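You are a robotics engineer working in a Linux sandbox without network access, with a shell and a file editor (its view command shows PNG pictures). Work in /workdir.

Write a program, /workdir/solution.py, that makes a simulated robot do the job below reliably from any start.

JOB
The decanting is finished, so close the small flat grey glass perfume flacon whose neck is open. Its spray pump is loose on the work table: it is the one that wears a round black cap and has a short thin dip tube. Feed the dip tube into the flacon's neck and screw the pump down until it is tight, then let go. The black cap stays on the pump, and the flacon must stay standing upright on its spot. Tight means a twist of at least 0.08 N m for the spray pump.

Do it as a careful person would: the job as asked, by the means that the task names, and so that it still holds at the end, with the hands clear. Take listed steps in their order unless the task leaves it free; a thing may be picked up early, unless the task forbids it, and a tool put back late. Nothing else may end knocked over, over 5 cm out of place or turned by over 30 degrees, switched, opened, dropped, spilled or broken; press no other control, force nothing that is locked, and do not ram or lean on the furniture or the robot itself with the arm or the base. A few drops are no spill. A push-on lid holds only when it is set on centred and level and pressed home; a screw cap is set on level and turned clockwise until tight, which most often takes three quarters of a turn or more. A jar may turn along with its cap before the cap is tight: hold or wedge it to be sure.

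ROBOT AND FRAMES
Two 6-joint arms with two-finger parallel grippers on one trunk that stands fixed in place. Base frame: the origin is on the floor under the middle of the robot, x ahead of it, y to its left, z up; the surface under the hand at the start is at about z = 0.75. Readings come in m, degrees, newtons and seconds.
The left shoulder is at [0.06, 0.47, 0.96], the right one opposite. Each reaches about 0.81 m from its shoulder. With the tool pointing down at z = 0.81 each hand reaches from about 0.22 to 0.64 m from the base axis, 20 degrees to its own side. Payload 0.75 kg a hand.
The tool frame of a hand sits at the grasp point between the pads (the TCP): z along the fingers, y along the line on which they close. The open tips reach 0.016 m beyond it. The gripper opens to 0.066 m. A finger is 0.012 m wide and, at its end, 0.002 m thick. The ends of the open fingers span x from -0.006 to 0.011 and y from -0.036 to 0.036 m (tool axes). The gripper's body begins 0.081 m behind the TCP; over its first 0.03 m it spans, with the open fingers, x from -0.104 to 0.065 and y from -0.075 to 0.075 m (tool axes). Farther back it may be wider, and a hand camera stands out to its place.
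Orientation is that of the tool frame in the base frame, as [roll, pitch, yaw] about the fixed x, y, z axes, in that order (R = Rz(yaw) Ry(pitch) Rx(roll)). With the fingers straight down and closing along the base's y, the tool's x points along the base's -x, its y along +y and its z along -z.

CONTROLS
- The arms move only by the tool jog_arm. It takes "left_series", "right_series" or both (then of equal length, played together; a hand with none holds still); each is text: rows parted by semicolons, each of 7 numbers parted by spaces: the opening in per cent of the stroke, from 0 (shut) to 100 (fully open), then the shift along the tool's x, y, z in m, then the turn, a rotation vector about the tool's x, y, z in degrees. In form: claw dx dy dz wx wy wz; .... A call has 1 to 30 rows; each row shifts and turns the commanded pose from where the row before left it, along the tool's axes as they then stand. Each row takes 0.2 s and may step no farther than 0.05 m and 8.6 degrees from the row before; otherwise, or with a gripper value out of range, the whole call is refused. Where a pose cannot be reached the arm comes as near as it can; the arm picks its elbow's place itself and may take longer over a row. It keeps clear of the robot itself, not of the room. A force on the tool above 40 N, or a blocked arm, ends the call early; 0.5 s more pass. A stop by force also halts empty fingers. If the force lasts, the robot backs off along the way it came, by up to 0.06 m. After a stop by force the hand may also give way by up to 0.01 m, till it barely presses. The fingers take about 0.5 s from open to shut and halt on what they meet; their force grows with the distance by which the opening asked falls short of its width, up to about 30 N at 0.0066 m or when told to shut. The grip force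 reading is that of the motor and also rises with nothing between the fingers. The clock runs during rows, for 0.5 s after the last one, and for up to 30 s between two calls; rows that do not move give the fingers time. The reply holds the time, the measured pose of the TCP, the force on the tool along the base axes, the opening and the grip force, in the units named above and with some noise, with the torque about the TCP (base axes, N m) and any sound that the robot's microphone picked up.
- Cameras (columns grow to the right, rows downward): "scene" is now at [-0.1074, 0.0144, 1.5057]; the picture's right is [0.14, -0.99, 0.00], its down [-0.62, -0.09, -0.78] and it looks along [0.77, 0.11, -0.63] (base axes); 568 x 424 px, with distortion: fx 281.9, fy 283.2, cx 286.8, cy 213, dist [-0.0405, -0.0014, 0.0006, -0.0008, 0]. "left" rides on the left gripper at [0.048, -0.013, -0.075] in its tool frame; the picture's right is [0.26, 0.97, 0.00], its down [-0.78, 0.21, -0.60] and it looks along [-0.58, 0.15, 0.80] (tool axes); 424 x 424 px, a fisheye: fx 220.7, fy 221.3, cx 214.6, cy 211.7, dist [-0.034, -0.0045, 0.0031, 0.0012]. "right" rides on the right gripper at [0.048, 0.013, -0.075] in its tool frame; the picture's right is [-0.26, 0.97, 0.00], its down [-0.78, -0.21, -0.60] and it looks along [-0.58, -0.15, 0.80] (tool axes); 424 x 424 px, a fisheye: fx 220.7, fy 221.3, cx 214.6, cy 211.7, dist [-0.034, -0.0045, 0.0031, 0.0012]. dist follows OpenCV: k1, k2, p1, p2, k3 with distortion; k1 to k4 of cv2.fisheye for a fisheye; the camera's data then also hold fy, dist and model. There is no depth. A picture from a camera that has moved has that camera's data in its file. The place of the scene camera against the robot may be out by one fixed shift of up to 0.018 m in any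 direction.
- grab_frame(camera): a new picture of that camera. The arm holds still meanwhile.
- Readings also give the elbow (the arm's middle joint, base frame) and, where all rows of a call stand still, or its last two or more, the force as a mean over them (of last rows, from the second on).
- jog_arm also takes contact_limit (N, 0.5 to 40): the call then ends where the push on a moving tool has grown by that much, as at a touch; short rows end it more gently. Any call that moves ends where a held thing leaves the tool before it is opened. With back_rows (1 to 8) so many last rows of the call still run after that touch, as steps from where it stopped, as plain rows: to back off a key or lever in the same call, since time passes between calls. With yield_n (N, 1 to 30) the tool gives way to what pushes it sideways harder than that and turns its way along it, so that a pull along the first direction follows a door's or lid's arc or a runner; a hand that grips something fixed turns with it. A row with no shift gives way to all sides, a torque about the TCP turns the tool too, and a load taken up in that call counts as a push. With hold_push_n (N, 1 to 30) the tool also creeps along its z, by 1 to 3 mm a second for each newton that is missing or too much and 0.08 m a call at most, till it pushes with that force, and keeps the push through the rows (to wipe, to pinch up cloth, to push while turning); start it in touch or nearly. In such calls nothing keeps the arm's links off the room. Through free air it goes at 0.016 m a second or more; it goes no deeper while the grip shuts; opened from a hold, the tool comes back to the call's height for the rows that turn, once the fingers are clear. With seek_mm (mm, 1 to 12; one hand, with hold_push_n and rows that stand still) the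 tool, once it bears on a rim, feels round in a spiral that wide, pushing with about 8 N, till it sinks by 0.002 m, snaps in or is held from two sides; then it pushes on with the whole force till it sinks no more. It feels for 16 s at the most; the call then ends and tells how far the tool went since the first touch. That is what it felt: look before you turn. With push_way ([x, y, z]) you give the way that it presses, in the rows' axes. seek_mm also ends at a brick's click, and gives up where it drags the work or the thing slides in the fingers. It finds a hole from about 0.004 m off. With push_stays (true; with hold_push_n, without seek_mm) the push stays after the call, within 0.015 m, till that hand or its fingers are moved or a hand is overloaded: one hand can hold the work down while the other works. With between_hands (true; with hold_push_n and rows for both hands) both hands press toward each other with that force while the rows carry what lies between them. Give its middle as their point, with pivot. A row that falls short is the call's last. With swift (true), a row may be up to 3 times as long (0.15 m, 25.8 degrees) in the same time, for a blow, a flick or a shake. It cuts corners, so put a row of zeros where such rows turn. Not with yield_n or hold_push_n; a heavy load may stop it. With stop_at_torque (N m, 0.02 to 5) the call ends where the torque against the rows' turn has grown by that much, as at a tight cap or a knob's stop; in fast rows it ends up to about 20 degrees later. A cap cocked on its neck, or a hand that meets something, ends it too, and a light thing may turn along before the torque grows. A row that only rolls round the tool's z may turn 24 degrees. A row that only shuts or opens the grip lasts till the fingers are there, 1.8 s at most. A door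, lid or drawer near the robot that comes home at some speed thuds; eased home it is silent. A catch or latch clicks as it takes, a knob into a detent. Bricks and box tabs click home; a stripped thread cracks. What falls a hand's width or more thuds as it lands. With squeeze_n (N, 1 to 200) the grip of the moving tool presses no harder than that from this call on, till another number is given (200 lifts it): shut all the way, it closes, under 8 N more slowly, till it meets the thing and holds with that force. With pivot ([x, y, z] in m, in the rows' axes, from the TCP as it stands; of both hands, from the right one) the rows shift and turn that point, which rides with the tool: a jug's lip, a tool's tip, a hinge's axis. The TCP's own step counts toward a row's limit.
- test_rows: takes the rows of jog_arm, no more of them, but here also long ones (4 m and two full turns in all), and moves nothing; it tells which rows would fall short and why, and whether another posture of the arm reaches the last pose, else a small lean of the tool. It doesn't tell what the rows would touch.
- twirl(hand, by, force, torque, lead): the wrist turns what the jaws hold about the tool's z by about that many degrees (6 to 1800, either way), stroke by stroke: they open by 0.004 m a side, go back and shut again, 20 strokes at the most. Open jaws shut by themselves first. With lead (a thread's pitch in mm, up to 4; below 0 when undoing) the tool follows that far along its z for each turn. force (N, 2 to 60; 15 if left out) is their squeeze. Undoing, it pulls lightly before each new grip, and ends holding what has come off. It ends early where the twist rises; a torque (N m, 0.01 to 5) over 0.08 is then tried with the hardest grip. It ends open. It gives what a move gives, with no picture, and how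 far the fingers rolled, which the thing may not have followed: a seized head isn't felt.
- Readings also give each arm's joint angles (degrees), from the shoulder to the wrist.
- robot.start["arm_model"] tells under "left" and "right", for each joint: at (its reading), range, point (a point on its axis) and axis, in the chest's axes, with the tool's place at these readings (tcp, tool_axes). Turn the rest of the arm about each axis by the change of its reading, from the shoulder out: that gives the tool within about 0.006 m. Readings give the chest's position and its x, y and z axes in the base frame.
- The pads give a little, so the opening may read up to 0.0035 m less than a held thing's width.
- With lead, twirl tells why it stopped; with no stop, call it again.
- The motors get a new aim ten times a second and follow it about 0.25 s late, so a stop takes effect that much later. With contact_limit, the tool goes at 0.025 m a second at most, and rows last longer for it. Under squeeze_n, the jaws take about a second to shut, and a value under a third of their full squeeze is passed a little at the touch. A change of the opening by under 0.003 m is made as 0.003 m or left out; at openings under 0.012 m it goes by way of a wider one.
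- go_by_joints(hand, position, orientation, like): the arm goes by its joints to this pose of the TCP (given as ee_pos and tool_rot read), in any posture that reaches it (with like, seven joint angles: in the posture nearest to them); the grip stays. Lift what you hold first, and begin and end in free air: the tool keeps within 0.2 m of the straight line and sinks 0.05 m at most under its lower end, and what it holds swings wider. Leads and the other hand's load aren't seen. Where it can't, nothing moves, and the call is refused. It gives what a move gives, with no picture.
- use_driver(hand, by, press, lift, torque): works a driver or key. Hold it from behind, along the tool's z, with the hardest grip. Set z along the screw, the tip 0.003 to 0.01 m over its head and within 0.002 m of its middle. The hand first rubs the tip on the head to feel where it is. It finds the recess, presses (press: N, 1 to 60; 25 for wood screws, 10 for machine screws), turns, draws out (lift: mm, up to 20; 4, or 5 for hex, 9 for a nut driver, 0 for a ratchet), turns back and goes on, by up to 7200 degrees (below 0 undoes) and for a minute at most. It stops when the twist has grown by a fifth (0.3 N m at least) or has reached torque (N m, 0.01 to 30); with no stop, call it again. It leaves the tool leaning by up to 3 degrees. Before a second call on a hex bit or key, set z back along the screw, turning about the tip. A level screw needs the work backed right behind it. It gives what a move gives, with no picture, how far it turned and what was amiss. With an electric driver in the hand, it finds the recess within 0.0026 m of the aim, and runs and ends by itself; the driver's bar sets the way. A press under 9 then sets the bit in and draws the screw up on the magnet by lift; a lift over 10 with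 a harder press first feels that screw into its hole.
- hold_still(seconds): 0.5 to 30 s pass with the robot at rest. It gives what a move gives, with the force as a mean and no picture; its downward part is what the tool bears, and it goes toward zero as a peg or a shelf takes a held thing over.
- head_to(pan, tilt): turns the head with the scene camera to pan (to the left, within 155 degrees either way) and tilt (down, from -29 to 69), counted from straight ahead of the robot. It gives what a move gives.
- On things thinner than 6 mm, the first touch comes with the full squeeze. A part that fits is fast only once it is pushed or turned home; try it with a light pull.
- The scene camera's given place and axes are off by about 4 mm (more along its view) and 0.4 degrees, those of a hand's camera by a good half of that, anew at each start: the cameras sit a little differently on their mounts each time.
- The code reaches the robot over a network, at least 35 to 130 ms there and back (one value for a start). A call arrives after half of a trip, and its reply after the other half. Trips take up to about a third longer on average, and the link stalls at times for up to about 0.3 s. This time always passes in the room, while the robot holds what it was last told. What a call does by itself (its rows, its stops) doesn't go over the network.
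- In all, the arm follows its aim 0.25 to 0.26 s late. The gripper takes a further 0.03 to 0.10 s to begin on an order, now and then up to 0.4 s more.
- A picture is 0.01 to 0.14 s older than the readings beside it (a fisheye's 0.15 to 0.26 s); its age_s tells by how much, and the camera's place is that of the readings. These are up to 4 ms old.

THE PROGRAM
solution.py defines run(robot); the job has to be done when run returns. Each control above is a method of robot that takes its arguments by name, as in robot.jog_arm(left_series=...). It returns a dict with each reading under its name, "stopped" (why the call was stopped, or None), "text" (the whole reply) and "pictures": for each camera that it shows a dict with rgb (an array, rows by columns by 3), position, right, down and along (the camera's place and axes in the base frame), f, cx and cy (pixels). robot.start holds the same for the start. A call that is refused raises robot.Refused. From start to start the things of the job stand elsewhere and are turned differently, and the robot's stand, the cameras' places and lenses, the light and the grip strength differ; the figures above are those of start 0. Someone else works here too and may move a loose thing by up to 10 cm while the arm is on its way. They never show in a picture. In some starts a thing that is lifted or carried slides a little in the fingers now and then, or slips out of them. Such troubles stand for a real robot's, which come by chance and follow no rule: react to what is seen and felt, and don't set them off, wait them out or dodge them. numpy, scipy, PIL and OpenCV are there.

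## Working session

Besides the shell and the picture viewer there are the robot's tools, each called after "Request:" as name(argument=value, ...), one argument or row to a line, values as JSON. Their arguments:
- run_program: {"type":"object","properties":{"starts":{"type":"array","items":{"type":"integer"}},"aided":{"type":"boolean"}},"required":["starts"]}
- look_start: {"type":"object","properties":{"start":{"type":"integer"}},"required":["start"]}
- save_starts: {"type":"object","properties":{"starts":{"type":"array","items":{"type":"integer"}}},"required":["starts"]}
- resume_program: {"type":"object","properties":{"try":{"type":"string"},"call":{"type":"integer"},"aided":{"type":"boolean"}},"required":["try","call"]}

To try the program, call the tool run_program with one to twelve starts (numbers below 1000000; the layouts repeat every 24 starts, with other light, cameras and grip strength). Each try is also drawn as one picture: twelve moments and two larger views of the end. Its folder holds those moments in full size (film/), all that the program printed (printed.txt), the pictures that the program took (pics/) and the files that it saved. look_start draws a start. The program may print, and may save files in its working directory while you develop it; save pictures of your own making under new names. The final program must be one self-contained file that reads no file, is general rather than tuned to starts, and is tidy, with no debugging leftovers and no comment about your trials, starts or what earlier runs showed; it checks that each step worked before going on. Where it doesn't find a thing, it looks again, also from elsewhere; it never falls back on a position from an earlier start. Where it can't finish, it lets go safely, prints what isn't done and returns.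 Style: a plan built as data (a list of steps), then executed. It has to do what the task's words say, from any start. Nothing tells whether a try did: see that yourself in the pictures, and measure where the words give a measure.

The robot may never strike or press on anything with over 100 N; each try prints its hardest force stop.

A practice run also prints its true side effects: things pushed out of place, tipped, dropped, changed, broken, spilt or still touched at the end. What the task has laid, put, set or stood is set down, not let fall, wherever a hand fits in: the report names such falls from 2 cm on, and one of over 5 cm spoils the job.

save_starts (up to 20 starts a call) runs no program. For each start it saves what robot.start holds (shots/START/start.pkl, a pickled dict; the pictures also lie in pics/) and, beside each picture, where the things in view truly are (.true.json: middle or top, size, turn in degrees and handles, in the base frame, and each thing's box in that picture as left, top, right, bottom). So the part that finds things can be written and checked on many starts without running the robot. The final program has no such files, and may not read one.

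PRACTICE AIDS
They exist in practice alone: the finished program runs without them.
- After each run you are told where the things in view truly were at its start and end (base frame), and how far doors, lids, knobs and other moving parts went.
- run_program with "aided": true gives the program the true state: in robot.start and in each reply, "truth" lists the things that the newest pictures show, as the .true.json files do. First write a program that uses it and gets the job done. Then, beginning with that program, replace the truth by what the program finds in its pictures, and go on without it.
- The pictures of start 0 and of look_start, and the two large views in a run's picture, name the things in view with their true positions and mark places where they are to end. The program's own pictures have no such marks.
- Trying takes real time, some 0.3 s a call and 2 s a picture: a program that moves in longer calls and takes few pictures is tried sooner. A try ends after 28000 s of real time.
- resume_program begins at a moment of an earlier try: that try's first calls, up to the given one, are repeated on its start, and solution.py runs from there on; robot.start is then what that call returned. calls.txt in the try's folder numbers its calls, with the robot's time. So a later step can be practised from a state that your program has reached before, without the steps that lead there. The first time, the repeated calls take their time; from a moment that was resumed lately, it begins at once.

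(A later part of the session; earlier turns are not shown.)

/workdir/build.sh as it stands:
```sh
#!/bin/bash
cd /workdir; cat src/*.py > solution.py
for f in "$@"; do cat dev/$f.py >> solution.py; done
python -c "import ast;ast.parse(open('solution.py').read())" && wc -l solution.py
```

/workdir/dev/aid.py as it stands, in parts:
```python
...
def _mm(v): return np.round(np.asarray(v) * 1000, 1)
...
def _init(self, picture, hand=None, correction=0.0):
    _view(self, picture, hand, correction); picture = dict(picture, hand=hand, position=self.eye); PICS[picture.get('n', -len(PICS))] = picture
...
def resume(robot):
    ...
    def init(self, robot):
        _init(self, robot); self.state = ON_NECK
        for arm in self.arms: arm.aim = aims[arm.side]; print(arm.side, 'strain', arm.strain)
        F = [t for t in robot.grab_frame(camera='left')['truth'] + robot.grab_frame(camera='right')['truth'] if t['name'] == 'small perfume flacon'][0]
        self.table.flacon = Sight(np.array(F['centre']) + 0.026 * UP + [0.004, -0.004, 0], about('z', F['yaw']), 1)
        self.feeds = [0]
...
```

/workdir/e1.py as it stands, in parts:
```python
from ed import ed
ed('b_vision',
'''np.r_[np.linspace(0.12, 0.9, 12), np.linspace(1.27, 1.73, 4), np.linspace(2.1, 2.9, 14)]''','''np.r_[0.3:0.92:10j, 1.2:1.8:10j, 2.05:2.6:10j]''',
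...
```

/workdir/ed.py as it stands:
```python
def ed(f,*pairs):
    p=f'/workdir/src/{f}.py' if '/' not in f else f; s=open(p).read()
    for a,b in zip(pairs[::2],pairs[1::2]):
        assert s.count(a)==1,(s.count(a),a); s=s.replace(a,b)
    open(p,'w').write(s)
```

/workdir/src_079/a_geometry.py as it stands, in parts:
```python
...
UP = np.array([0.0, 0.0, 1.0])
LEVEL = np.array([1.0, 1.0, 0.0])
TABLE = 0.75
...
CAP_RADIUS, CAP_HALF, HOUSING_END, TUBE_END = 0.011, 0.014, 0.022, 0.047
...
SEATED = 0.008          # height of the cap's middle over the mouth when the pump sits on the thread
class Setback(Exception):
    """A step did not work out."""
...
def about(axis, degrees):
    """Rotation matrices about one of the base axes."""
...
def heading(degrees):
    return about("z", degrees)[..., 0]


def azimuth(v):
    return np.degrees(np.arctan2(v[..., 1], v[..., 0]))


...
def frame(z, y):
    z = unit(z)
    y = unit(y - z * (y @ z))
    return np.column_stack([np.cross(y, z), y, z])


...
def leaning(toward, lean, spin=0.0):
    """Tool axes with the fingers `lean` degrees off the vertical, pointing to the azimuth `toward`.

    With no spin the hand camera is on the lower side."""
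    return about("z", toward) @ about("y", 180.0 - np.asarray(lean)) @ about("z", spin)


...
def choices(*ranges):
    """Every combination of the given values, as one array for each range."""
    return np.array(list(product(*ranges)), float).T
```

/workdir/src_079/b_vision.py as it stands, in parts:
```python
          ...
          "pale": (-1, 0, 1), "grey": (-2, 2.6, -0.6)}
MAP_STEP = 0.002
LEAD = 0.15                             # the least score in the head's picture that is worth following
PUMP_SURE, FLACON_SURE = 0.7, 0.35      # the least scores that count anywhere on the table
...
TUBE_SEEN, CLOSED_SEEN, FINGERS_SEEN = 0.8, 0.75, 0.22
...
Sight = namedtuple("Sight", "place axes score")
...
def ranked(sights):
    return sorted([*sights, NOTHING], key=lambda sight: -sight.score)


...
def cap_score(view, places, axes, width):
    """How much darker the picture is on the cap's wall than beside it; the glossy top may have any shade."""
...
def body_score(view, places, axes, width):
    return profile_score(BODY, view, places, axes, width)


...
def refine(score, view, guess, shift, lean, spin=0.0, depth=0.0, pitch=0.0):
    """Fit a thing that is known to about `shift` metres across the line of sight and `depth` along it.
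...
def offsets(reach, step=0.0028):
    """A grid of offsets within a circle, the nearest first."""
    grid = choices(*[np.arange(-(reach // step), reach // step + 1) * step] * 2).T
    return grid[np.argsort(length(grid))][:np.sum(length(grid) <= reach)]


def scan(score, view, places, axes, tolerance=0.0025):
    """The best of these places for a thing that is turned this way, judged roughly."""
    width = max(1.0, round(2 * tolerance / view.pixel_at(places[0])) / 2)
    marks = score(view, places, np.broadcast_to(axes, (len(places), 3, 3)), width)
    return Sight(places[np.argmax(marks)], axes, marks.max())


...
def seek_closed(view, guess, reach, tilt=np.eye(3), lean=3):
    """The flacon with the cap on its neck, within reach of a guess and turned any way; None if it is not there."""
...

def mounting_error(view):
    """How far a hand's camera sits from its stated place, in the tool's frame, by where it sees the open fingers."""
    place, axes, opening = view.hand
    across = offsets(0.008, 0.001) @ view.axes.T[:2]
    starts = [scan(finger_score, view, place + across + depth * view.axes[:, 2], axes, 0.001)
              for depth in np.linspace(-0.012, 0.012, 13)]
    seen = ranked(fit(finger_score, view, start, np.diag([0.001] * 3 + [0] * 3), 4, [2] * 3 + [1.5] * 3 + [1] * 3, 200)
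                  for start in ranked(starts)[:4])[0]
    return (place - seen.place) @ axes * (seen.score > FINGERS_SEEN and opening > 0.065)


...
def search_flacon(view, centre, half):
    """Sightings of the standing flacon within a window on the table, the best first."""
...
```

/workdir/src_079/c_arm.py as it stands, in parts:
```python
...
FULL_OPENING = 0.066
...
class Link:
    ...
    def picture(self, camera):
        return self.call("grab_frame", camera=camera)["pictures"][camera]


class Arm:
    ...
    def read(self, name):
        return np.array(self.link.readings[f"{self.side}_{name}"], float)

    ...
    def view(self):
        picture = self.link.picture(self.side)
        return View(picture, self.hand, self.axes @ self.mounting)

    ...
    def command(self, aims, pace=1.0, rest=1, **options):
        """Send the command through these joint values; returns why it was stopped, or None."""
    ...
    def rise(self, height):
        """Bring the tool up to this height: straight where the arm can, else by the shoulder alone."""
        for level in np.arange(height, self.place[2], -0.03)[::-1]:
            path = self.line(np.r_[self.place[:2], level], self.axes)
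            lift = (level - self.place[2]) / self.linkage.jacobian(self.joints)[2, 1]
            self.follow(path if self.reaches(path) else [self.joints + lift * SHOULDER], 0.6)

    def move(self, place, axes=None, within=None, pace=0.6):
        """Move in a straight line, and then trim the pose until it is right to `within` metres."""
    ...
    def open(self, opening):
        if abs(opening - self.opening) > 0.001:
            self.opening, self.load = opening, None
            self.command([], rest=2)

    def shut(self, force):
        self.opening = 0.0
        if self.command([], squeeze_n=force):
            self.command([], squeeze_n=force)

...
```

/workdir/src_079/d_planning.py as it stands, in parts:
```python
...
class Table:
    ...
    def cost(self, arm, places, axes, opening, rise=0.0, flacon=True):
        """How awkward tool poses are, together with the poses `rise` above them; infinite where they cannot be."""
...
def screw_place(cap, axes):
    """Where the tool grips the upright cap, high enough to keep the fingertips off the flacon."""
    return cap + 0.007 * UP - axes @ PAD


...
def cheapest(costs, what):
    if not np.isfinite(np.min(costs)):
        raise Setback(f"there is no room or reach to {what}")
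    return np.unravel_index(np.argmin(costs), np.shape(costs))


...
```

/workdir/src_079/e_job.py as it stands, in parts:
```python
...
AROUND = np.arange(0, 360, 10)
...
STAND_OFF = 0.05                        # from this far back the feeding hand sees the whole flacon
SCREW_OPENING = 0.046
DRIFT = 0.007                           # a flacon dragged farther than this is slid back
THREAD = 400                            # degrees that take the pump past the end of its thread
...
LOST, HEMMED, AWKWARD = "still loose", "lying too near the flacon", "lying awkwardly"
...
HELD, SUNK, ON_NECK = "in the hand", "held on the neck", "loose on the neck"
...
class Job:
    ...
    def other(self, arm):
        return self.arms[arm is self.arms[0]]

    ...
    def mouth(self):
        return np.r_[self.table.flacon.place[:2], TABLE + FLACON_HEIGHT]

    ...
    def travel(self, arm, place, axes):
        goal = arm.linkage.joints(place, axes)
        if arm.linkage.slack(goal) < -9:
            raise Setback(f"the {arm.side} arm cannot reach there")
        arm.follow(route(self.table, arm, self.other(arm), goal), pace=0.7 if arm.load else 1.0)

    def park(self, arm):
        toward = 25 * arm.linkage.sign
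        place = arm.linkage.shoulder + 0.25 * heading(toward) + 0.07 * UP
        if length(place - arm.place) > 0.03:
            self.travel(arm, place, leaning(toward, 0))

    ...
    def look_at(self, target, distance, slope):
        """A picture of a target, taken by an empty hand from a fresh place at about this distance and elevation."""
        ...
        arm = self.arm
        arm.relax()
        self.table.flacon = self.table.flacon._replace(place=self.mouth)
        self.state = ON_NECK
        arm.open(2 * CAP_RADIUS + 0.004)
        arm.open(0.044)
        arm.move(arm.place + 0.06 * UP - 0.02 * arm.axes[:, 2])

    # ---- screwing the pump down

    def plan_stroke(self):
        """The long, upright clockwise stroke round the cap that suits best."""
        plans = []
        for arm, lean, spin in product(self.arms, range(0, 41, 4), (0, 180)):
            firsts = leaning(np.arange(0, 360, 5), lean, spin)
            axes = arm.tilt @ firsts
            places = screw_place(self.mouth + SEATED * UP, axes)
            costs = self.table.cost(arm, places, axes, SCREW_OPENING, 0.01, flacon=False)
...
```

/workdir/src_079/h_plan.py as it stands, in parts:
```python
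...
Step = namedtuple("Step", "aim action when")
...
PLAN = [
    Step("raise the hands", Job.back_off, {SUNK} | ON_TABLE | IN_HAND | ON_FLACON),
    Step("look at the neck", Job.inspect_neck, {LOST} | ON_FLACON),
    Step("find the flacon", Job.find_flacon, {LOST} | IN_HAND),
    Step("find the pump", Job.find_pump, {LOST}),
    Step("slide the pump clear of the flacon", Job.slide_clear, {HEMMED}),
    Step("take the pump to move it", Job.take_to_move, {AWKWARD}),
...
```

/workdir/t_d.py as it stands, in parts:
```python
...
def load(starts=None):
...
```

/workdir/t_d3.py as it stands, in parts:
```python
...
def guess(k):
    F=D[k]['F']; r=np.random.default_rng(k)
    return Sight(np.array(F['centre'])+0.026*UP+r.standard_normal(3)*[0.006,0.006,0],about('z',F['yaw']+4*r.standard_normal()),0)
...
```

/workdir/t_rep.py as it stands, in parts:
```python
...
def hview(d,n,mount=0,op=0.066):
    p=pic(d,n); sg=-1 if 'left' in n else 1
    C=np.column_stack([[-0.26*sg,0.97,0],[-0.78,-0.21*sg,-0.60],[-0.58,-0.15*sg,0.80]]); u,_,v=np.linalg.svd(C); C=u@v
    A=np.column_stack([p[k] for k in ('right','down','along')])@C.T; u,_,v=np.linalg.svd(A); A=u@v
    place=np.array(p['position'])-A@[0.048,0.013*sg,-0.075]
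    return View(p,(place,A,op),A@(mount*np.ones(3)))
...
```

View /workdir/m.png

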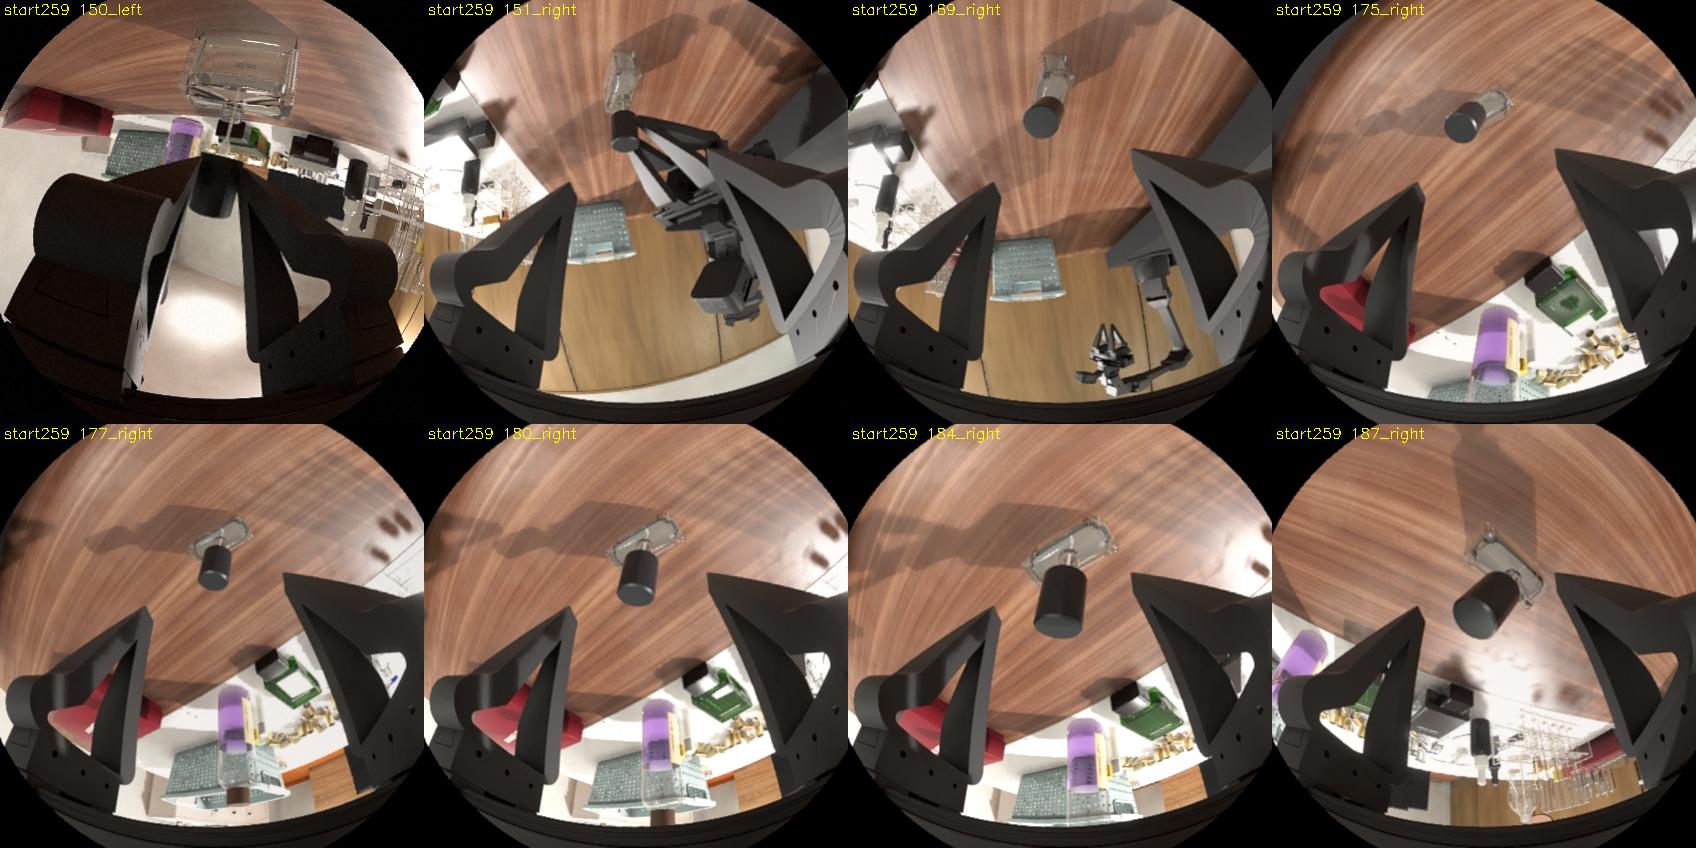

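```bash
cd /workdir && export OMP_NUM_THREADS=1 && cat > e81.py <<'EOF'
from ed import ed
ed('b_vision', '''def mounting_error(view):''', '''def stance(lean, toward, rise):
    """The cap, counted from the mouth, when the pump leans so and the cap's middle is this far from the neck's foot."""
    axes = about("z", toward) @ about("y", 180 + lean)
    return Sight(-0.007 * UP - rise * axes[:, 2], axes, 0)


def seek_stance(view, guess, reach):
    """The flacon, and the cap of a pump that stands in its neck: seated, cocked or caught on the rim."""
    def score(cap, view, places, axes, width):
        seen = cap_score(view, places + cap.place, np.broadcast_to(cap.axes, axes.shape), width)
        return seen + body_score(view, places, axes, width)

    def best(pairs, count):
        return sorted(pairs, key=lambda pair: -pair[0].score)[:count]

    caps = [stance(0, 0, 0.016), stance(0, 0, 0.029)] + [
        stance(lean, toward, rise) for lean, rise in LEANS for toward in range(0, 360, 30)]
    places = guess.place + offsets(reach, 0.002) @ frame(guess.place - view.eye, UP).T[:2]
    starts = []
    for seen, cap in best([(scan(cap_score, view, places + cap.place, cap.axes, 0.0015), cap) for cap in caps], 14):
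        body = ranked(scan(body_score, view, (seen.place - cap.place)[None], axes)
                      for axes in about("z", range(0, 180, 10)))[0]
        starts.append((body._replace(score=body.score + seen.score), cap))
    return best([(refine(partial(score, cap), view, start, 0.002, 1.5, spin=4, depth=0.005, pitch=1.5), cap)
                 for start, cap in best(starts, 6)], 1)[0]


def mounting_error(view):''')
ed('b_vision', '''MAP_STEP = 0.002
''', '''LEANS = (15, 0.020), (14, 0.0295), (28, 0.030)      # a pump with its collar, or its housing, on the rim
MAP_STEP = 0.002
''')
EOF
python e81.py && ./build.sh && cat > t_p2.py <<'EOF'
import pickle,glob,sys,time,os
from t_rep import *
from multiprocessing import Pool
np.set_printoptions(precision=0,suppress=True,linewidth=200)
d='runs/079_start259'
m={s:mounting_error(hview(d,'000_'+s)) for s in ('left','right')}
def one(n):
    v=hview(d,n,m[n[4:]]); t=time.time()
    G=Sight(np.array(GUESS),np.eye(3),0)
    f,c=seek_stance(v,G,0.03); k=seek_closed(v,G,0.03)
    return '%s flacon %s yaw %.0f score %.2f cap %s closed %s %.1fs'%(n,f.place*1e3,azimuth(f.axes[:,0]),f.score,c.place*1e3,k and round(k.score,2),time.time()-t)
v=hview(d,'007_right',m['right']); below=np.r_[v.eye[:2],TABLE]; GUESS=search_flacon(v,below,1.2*(v.eye[2]-TABLE))[0].place; print(GUESS*1e3)
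with Pool(2) as p: print('\n'.join(p.map(one,['169_right','175_right','177_right','180_right','184_right','187_right','192_right','194_right','196_right','201_right','203_right','205_right'])))
EOF
python t_p2.py
```

```text
1870 solution.py
[ 411. -110.  802.]
169_right flacon [ 412. -114.  793.] yaw 76 score 0.99 cap [  7. -12.  19.] closed None 1.2s
175_right flacon [ 411. -116.  793.] yaw 84 score 1.07 cap [  7. -12.  19.] closed 0.96 1.2s
177_right flacon [ 413. -116.  794.] yaw 79 score 1.35 cap [  7. -12.  19.] closed 1.0 1.2s
180_right flacon [ 411. -117.  795.] yaw 79 score 1.35 cap [  7. -12.  19.] closed 1.03 1.2s
184_right flacon [ 411. -117.  797.] yaw 76 score 1.39 cap [  7. -12.  19.] closed 0.9 1.3s
187_right flacon [ 413. -114.  796.] yaw 78 score 1.27 cap [  7. -12.  19.] closed None 1.2s
192_right flacon [ 411. -114.  797.] yaw 78 score 1.37 cap [  7. -12.  19.] closed 0.93 1.2s
194_right flacon [ 413. -116.  794.] yaw 76 score 1.26 cap [  7. -12.  19.] closed 1.01 1.2s
196_right flacon [ 412. -117.  794.] yaw 78 score 1.34 cap [  7. -12.  19.] closed 0.98 1.2s
201_right flacon [ 411. -117.  797.] yaw 78 score 1.35 cap [  7. -12.  19.] closed 0.89 1.2s
203_right flacon [ 413. -114.  795.] yaw 77 score 1.27 cap [  7. -12.  19.] closed None 1.2s
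205_right flacon [ 410. -112.  796.] yaw 78 score 1.10 cap [  7. -12.  19.] closed 0.89 1.2s
```

```bash
cd /workdir && export OMP_NUM_THREADS=1 && cat > e82.py <<'EOF'
from ed import ed
ed('e_job', '''    # ---- screwing the pump down
''', '''    def sight_stance(self, view, reach):
        """The way from the mouth to the cap of a pump that stands in the neck in any way."""
        flacon, cap = seek_stance(view, self.table.flacon, reach)
        if flacon.score < CLOSED_SEEN:
            raise Setback("the pump is not to be seen in the neck")
        self.table.flacon = flacon
        return cap.place

    def right_pump(self):
        """Nip a pump that has caught on the rim between the fingers, over the neck's axis, so that it drops in."""
        for _ in range(4):
            way = self.sight_stance(self.look_at(self.mouth, 0.15, 45), 0.03)
            if way[2] < CAUGHT:
                return
            towards, leans, spins = choices(AROUND, range(0, 41, 8), (0, 180))
            axes = leaning(towards, leans, spins)
            places = screw_place(self.mouth + SEATED * UP, axes)
            costs = [self.table.cost(arm, places, axes, FULL_OPENING, 0.03, flacon=False) + leans / 8
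                     + (heading(towards) @ way / 0.002) ** 2 for arm in self.arms]
            i, k = cheapest(costs, "right the pump")
            arm, axes = self.arms[i], axes[k]
            self.park(self.other(arm))
            arm.open(FULL_OPENING)
            self.travel(arm, places[k] - 0.08 * axes[:, 2], axes)
            for reach, back, aside in ((0.03, 0.04, 0.6), (0.008, 0.01, 0.6), (0.008, 0.004, 0)):
                way = self.sight_stance(arm.view(), reach)
                arm.move(screw_place(self.cap.place + aside * way * LEVEL, axes) - back * axes[:, 2], axes, 0.0015)
            arm.open(2 * CAP_RADIUS + 0.004)
            arm.shut(4)
            arm.open(2 * CAP_RADIUS + 0.004)
            arm.open(FULL_OPENING)
            arm.rise(TABLE + 0.135)

    # ---- screwing the pump down
''')
ed('e_job', '''SCREW_OPENING = 0.046
''', '''CAUGHT = 0.016                          # a cap this far over the mouth means that the housing is on the rim
SCREW_OPENING = 0.046
''')
ed('h_plan', '''    Step("slide the pump clear''', '''    Step("right a pump that has slipped onto the neck", Job.right_pump, {ON_NECK}),
    Step("slide the pump clear''')
EOF
python e82.py && cat >> dev/aid.py <<'EOF'
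_seek_stance = seek_stance
def seek_stance(view, guess, reach):
    STATE['seek'] = True; f, c = _seek_stance(view, guess, reach); STATE['seek'] = False; T = view.picture.get('truth', {})
    print('      stance %.2f cap %s' % (f.score, _mm(c.place)), 'TRUE %s err %s' % (_mm(T['C'][0] - T['F'][0] - 0.026 * UP), _mm(f.place - T['F'][0] - 0.026 * UP)) if 'C' in T and 'F' in T else '')
    return f, c
EOF
python - <<'EOF'
import re
s=open('/workdir/dev/aid.py').read()
s=s.replace("_init(self, robot); self.state = ON_NECK","_init(self, robot); self.state = LOST")
s=s.replace("""robot.grab_frame(camera='left')['truth'] + robot.grab_frame(camera='right')['truth']""","""robot.grab_frame(camera='left')['truth'] + robot.grab_frame(camera='right')['truth'] + robot.grab_frame(camera='scene')['truth']""")
open('/workdir/dev/aid.py','w').write(s)
EOF
./build.sh aid; sed -n 128,147p runs/079_start259/calls.txt | tr '\n' ';'
```

```text
2059 solution.py
128 176.2 s jog_arm;129 177.2 s jog_arm;130 178.4 s jog_arm;131 179.5 s jog_arm;132 180.6 s jog_arm;133 181.6 s jog_arm;134 182.7 s jog_arm;135 184.4 s jog_arm;136 185.4 s jog_arm;137 186.7 s jog_arm;138 188.3 s jog_arm;139 190.0 s jog_arm;140 195.1 s jog_arm;141 197.3 s jog_arm;142 197.4 s grab_frame;143 202.3 s jog_arm;144 203.5 s head_to;145 203.7 s grab_frame;146 207.5 s jog_arm;147 207.6 s grab_frame;
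```

Request:
resume_program(
  try="079_start259",
  call=141,
  aided=true,
)

```text
start 259: the program ran to its end; ended at 483 s after 175 calls; force stops 0; side effects: none; picture: runs/082_start259/film.png
truly, at the start (base frame, m): small perfume flacon middle [0.409, -0.114, 0.776], turned 80.0 degrees; round flacon cap middle [0.474, 0.02, 0.76], turned -114.0 degrees; test tube middle [0.596, 0.067, 0.832], turned 90.0 degrees; test tube middle [0.598, 0.092, 0.832], turned 90.0 degrees; test tube middle [0.6, 0.117, 0.832], turned 90.0 degrees; test tube middle [0.602, 0.142, 0.832], turned 90.0 degrees; test tube middle [0.603, 0.167, 0.832], turned 90.0 degrees; square sample cap middle [0.631, 0.14, 0.842], turned 86.0 degrees; square sample cap middle [0.632, 0.165, 0.838], turned 98.0 degrees; test tube rack middle [0.613, 0.104, 0.786], turned 86.0 degrees; dropper cap middle [0.646, -0.001, 0.806], turned 125.0 degrees; flacon cap middle [0.583, -0.071, 0.764], turned 84.0 degrees; dropper cap middle [0.666, 0.034, 0.804], turned 120.0 degrees; dropper bottle middle [0.646, -0.001, 0.785], turned 125.0 degrees; toner cap middle [0.601, -0.264, 0.918], turned 178.0 degrees; dropper bottle middle [0.666, 0.034, 0.783], turned 120.0 degrees
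truly, at the end (base frame, m): small perfume flacon middle [0.414, -0.119, 0.776], turned 82.0 degrees; large storage basket middle [0.476, 0.482, 0.83], turned 89.0 degrees; lettered box lid middle [0.472, -0.504, 0.778], turned 91.0 degrees; toner cap middle [0.601, -0.264, 0.918], turned 178.0 degrees; round flacon cap middle [0.414, -0.119, 0.809], turned -117.0 degrees; flat gift box middle [0.472, -0.504, 0.77], turned 91.0 degrees; spray pump middle [0.414, -0.119, 0.783], turned -119.0 degrees; toner bottle middle [0.601, -0.264, 0.835], turned 178.0 degrees; slim glass vial middle [0.63, 0.346, 0.819], turned 88.0 degrees; slim glass vial middle [0.631, 0.364, 0.819], turned 88.0 degrees; test tube middle [0.603, 0.167, 0.832], turned 90.0 degrees; test tube middle [0.602, 0.142, 0.832], turned 90.0 degrees; flacon cap middle [0.579, -0.179, 0.764], turned 93.0 degrees; white-capped sample tube middle [0.633, -0.239, 0.781], turned 90.0 degrees; test tube middle [0.6, 0.117, 0.832], turned 90.0 degrees
truly, parts that move: silver button slides from 0 (shut) to 3 (open) mm: -0 at the start, -0 to -0 on the way, -0 at the end
done: the pump is tight on the flacon
```

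```bash
cd /workdir && grep -E "^\s+\[[0-9]+ t|^[a-z]|twist|TEXT|shut|stance|move" runs/082_start259/debug.txt | cut -c1-170 | head -70
```

```text
dict_keys(['stopped', 'text', 'time', 'left_ee_pos', 'left_tool_rot', 'left_ft_force', 'left_ft_torque', 'left_gripper_width', 'left_grip_force', 'left_joint angles', 'le
left strain [ 0.1518 -0.3687 -1.4828 -0.0968  0.1552  0.5525]
right strain [ 0.0102 -1.1102 -1.8183  0.0063  2.0028  1.2075]
raise the hands
look at the neck
  [3 t=203] right C[ 418 -131  822] y-139 t30 F[ 410 -118  776] y79 t0
      seek closed 0.70 moved [ 3.3  3.9 -2.7] err [ 7.3 -0.1 -2.7] ax [0.11 0.01 0.99]
      closed 0.76 moved [ 0.6  2.6 -3.7] err [ 7.9  2.5 -6.4] ax [0.2  0.03 0.98] yaw -5
right a pump that has slipped onto the neck
setback: something holds the left arm back
raise the hands
setback: something holds the left arm back
raise the hands
look at the neck
  [11 t=223] right C[ 418 -131  822] y-139 t30 F[ 410 -118  776] y79 t0
      seek closed 0.74 moved [  6.2 -12.7   6.6] err [ 14.  -10.2   0.2] ax [ 0.03 -0.09  1.  ]
      closed 0.75 moved [ 1.1 -0.3 -1.4] err [ 15.2 -10.4  -1.1] ax [ 0.04 -0.1   0.99] yaw -74
right a pump that has slipped onto the neck
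  [14 t=231] left C[ 418 -131  822] y-139 t30 F[ 410 -118  776] y79 t0 P[ 411 -120  800] y-139 t30
      stance 1.39 cap [  7.  -12.2  19.5] TRUE [  8. -13.  20.] err [ -2.2  -0.3 -14. ]
  [17 t=240] right C[ 418 -131  822] y-139 t30 F[ 410 -118  776] y79 t0 P[ 411 -120  800] y-139 t30
      stance 1.22 cap [  7.  -12.2  19.5] TRUE [  8. -13.  20.] err [  6.    2.4 -12. ]
    move right to [ 420.4 -122.2  854. ] miss [-0.7 -0.5  0.8] F [16. 15. -3.] call 21
  [22 t=245] right C[ 418 -131  822] y-139 t30 F[ 410 -118  776] y79 t0 P[ 411 -120  800] y-139 t30
      stance 1.38 cap [  7.  -12.2  19.5] TRUE [  8. -13.  20.] err [ 3.1  2.2 -7.4]
    move right to [ 417.5 -122.4  828.5] miss [-0.7 -0.2  0.1] F [-12. -13.  -0.] call 25
  [26 t=250] right C[ 418 -131  822] y-139 t30 F[ 410 -118  776] y79 t0 P[ 411 -120  800] y-139 t30
      stance 1.33 cap [  7.  -12.2  19.5] TRUE [  8. -13.  20.] err [ 2.3  1.5 -5.9]
    move right to [ 412.3 -115.8  824.1] miss [ 0.2 -1.2 -0.8] F [-11. -11.  -0.] call 29
    shut ('right', 0.0213, 2.3, array([ 0.4141, -0.1155,  0.8261]), array([-11.1, -10.3,   0.4]))
  [37 t=267] right C[ 410 -119  811] y-121 t0 F[ 410 -119  776] y81 t0 P[ 410 -119  786] y-121 t0
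      stance 1.34 cap [-0. -0.  9.] TRUE [0. 0. 9.] err [ 0.1  4.1 -9.2]
bring the fingers round the cap
  [39 t=274] right C[ 410 -119  811] y-121 t0 F[ 410 -119  776] y81 t0 P[ 410 -119  786] y-121 t0
      seek closed 1.01 moved [ 2.7 -3.8 -0.7] err [ 2.8  0.3 -9.9] ax [-0.03 -0.02  1.  ]
      closed 1.02 moved [ 0.2 -0.2 -0.6] err [  2.9   0.2 -10.4] ax [-0.03 -0.03  1.  ] yaw 0
    move right to [ 413.5 -119.5  845.6] miss [0.9 0.4 0.8] F [-12. -12.   1.] call 42
  [43 t=279] right C[ 410 -119  811] y-121 t0 F[ 410 -119  776] y81 t0 P[ 410 -119  786] y-121 t0
      seek closed 1.06 moved [-1.6 -0.4  2.9] err [ 1.3 -0.2 -7.5] ax [-0.04 -0.03  1.  ]
      closed 1.06 moved [-0.1  0.1  0.3] err [ 1.2 -0.1 -7.3] ax [-0.04 -0.02  1.  ] yaw -1
    move right to [ 411.7 -119.8  823.7] miss [-0.1  0.9  0.4] F [-12. -11.   2.] call 46
    move right to [ 411.7 -119.8  821.7] miss [ 1.   0.7 -1.1] F [ 0.  2. -8.] call 48
  [49 t=286] right C[ 410 -119  811] y-121 t0 F[ 410 -119  776] y81 t0 P[ 410 -119  786] y-121 t0
      seek closed 1.35 moved [-1.1  0.7  2.1] err [ 0.1  0.5 -5.2] ax [-0.04 -0.01  1.  ]
      closed 1.35 moved [-0.1  0.   0.1] err [ 0.   0.6 -5. ] ax [-0.04 -0.01  1.  ] yaw -1
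    move right to [ 410.2 -118.   824. ] miss [-0.3  0.4 -0.8] F [ -0.  -1. -10.] call 51
  [52 t=290] right C[ 410 -119  811] y-121 t0 F[ 410 -119  776] y81 t0 P[ 410 -119  786] y-121 t0
      seek closed 1.10 moved [ 2.7  2.3 -0.1] err [ 2.7  2.9 -5.1] ax [-0.02 -0.    1.  ]
      closed 1.10 moved [ 0.   0.  -0.1] err [ 2.7  2.9 -5.2] ax [-0.02 -0.    1.  ] yaw -1
    move right to [ 411.8 -115.4  823.8] miss [ 1.   0.8 -0.5] F [-6. -6.  1.] call 54
  [55 t=296] right C[ 410 -119  811] y-121 t0 F[ 410 -119  776] y81 t0 P[ 410 -119  786] y-121 t0
      seek closed 1.11 moved [-2.9  2.1 -0.5] err [-0.1  5.  -5.7] ax [ 0.01 -0.01  1.  ]
      closed 1.11 moved [-0.   0.1 -0.2] err [-0.1  5.1 -5.8] ax [ 0.01 -0.01  1.  ] yaw -0
start the pump on its thread
    move right to [ 409.4 -113.2  820.2] miss [-0.3 -0.4 -0.5] F [-14. -13.   0.] call 58
    shut ('right', 0.0205, 23.6, array([ 0.4096, -0.1132,  0.8202]), array([-1.8, -1.6, -0.2]))
    move right to [ 409.1 -121.5  821.6] miss [-0.2 -1.4 -4.2] F [ 0. -0. -8.] call 66
    move right to [ 410.5 -119.1  824. ] miss [-0.3 -0.2 -1.4] F [14. 14. -5.] call 68
  [69 t=319] right C[ 407 -122  810] y87 t0 F[ 407 -122  776] y76 t0 P[ 407 -122  785] y87 t0
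      seek closed 1.26 moved [-3.4 -6.3  0.7] err [-0.6  1.8 -5.2] ax [-0.04  0.    1.  ]
      closed 1.26 moved [-0. -0. -0.] err [-0.6  1.8 -5.2] ax [-0.04  0.    1.  ] yaw -2
    move right to [ 413.2 -115.5  823.8] miss [-0.7 -0.1 -1.1] F [-12. -13.   1.] call 71
  [72 t=324] right C[ 407 -122  810] y87 t0 F[ 407 -122  776] y76 t0 P[ 407 -122  785] y87 t0
      seek closed 1.09 moved [ 2.3  1.  -0.7] err [ 1.7  2.8 -5.9] ax [-0.08  0.    1.  ]
      closed 1.09 moved [ 0.1 -0.1 -0.1] err [ 1.8  2.8 -6. ] ax [-0.09  0.    1.  ] yaw -3
    move right to [ 409.2 -112.9  823.1] miss [-0.   0.1 -0.3] F [ 6.  7. -6.] call 74
  [75 t=329] right C[ 407 -122  810] y87 t0 F[ 407 -122  776] y76 t0 P[ 407 -122  785] y87 t0
      seek closed 1.15 moved [-1.   2.9  3.1] err [ 0.8  5.6 -2.8] ax [-0.02 -0.04  1.  ]
      closed 1.13 moved [ 0.1 -0.2  0.7] err [ 0.8  5.4 -2.2] ax [-0.02 -0.05  1.  ] yaw -0
    twist followed 5 spun 5 turned 0 (150, 9)
```

```bash
cd /workdir && grep -n -B6 "something holds" runs/082_start259/debug.txt | cut -c1-200 | head -30; python - <<'EOF'
import pickle,numpy as np
np.set_printoptions(precision=1,suppress=True,linewidth=200)
LOG,P=pickle.load(open('/workdir/runs/082_start259/log.pkl','rb'))
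for l in [l for l in LOG if l['op']=='cmd'][:6]: print(l['n'],l['side'],l['before'][0],l['before'][1],'->',l['aim'],l['joints'],l['text'][:80].replace('\n',' '))
EOF
cat > dev/drop.py <<'EOF'


# ======== forced release over or in the neck
DROP = {'n': 1}
def _drop(stage):
    def action(job):
        arm = job.arm
        if not DROP['n']: return
        r = DROP.setdefault('r', np.random.default_rng(int(1e5 * abs(job.mouth.sum())) % 1000))
        if DROP.setdefault('stage', r.choice([0, 1, 1, 2, 2])) != stage: return
        DROP['n'] -= 1
        if stage == 2: arm.move(arm.place + 0.003 * heading(r.uniform(0, 360)) - r.uniform(0, 0.006) * UP, within=0.001)
        arm.opening = 0.04; arm.load = None; arm.command([], rest=4); job.state = LOST
        print('DROPPED', stage)
        raise Setback('forced release')
    return action
for _i, _aim in enumerate(('hold the pump over the neck', 'aim the tube at the mouth', 'feed the tube into the neck')):
    PLAN.insert([s.aim for s in PLAN].index(_aim) + 1, Step('drop', _drop(_i), {HELD}))
EOF
./build.sh aid drop
```

```text
11-  [3 t=203] right C[ 418 -131  822] y-139 t30 F[ 410 -118  776] y79 t0
12-      seek closed 0.70 moved [ 3.3  3.9 -2.7] err [ 7.3 -0.1 -2.7] ax [0.11 0.01 0.99]
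13-      closed 0.76 moved [ 0.6  2.6 -3.7] err [ 7.9  2.5 -6.4] ax [0.2  0.03 0.98] yaw -5
14-    capped True cap 0.44 body 0.32
15-right a pump that has slipped onto the neck
16-== call 3 t 203.1
17:setback: something holds the left arm back
18-raise the hands
19-== call 6 t 213.3
20:setback: something holds the left arm back
1 left [ 23.9 -21.2 114.    0.8  87.5  -0.6] [ 23.9 -20.9 114.6   0.8  87.4  -0.7] -> [ 23.9 -20.9 114.3   0.8  87.5  -0.6] [ 23.9 -20.8 114.5   0.8  87.5  -0.7] time: 201.2 left_ee_pos: [0.2824, 0.3683, 1.0426] left_tool_rot: [-179.2, -1.2, 
2 right [ 30.9  23.7  92.5  34.1  59.3 -90.7] [ 30.9  25.4  93.1  34.   59.1 -90.8] -> [ 31.4  25.6  95.5  35.5  56.1 -93. ] [ 31.3  25.7  95.8  35.1  56.  -92.8] time: 203.1 left_ee_pos: [0.2824, 0.3683, 1.0426] left_tool_rot: [-179.2, -1.2, 
4 right [ 31.4  25.6  95.5  35.5  56.1 -93. ] [ 31.3  25.7  95.8  35.1  56.  -92.8] -> [ 24.8 -21.4 116.9  -0.2  84.    0.2] [ 24.9 -19.9 116.6   0.   84.1  -0.2] time: 208.0 left_ee_pos: [0.2824, 0.3682, 1.0425] left_tool_rot: [-179.2, -1.2, 
5 left [ 23.9 -20.9 114.3   0.8  87.5  -0.6] [ 23.9 -20.7 114.4   0.8  87.5  -0.7] -> [ 23.9 -20.9 114.3   0.8  87.5  -0.6] [ 24.1 -20.7 114.5   0.6  87.5  -0.5] time: 209.2 left_ee_pos: [0.2823, 0.3681, 1.0424] left_tool_rot: [-179.4, -1.3, 
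6 left [ 23.9 -20.9 114.3   0.8  87.5  -0.6] [ 24.1 -20.7 114.5   0.6  87.5  -0.5] -> [59.3 42.3 69.8  1.4 27.8 -1.9] [59.1 43.  70.2  1.5 28.1 -2. ] time: 213.3 left_ee_pos: [0.3908, -0.088, 0.8647] left_tool_rot: [-179.8, 38.7, 
7 left [59.3 42.3 69.8  1.4 27.8 -1.9] [59.1 43.  70.2  1.5 28.1 -2. ] -> [59.3 39.4 68.8  1.2 31.  -1.6] [59.2 42.4 69.4  1.  31.2 -1.5] time: 214.6 left_ee_pos: [0.3888, -0.0851, 0.8713] left_tool_rot: [-179.9, 37.1,
2077 solution.py
```

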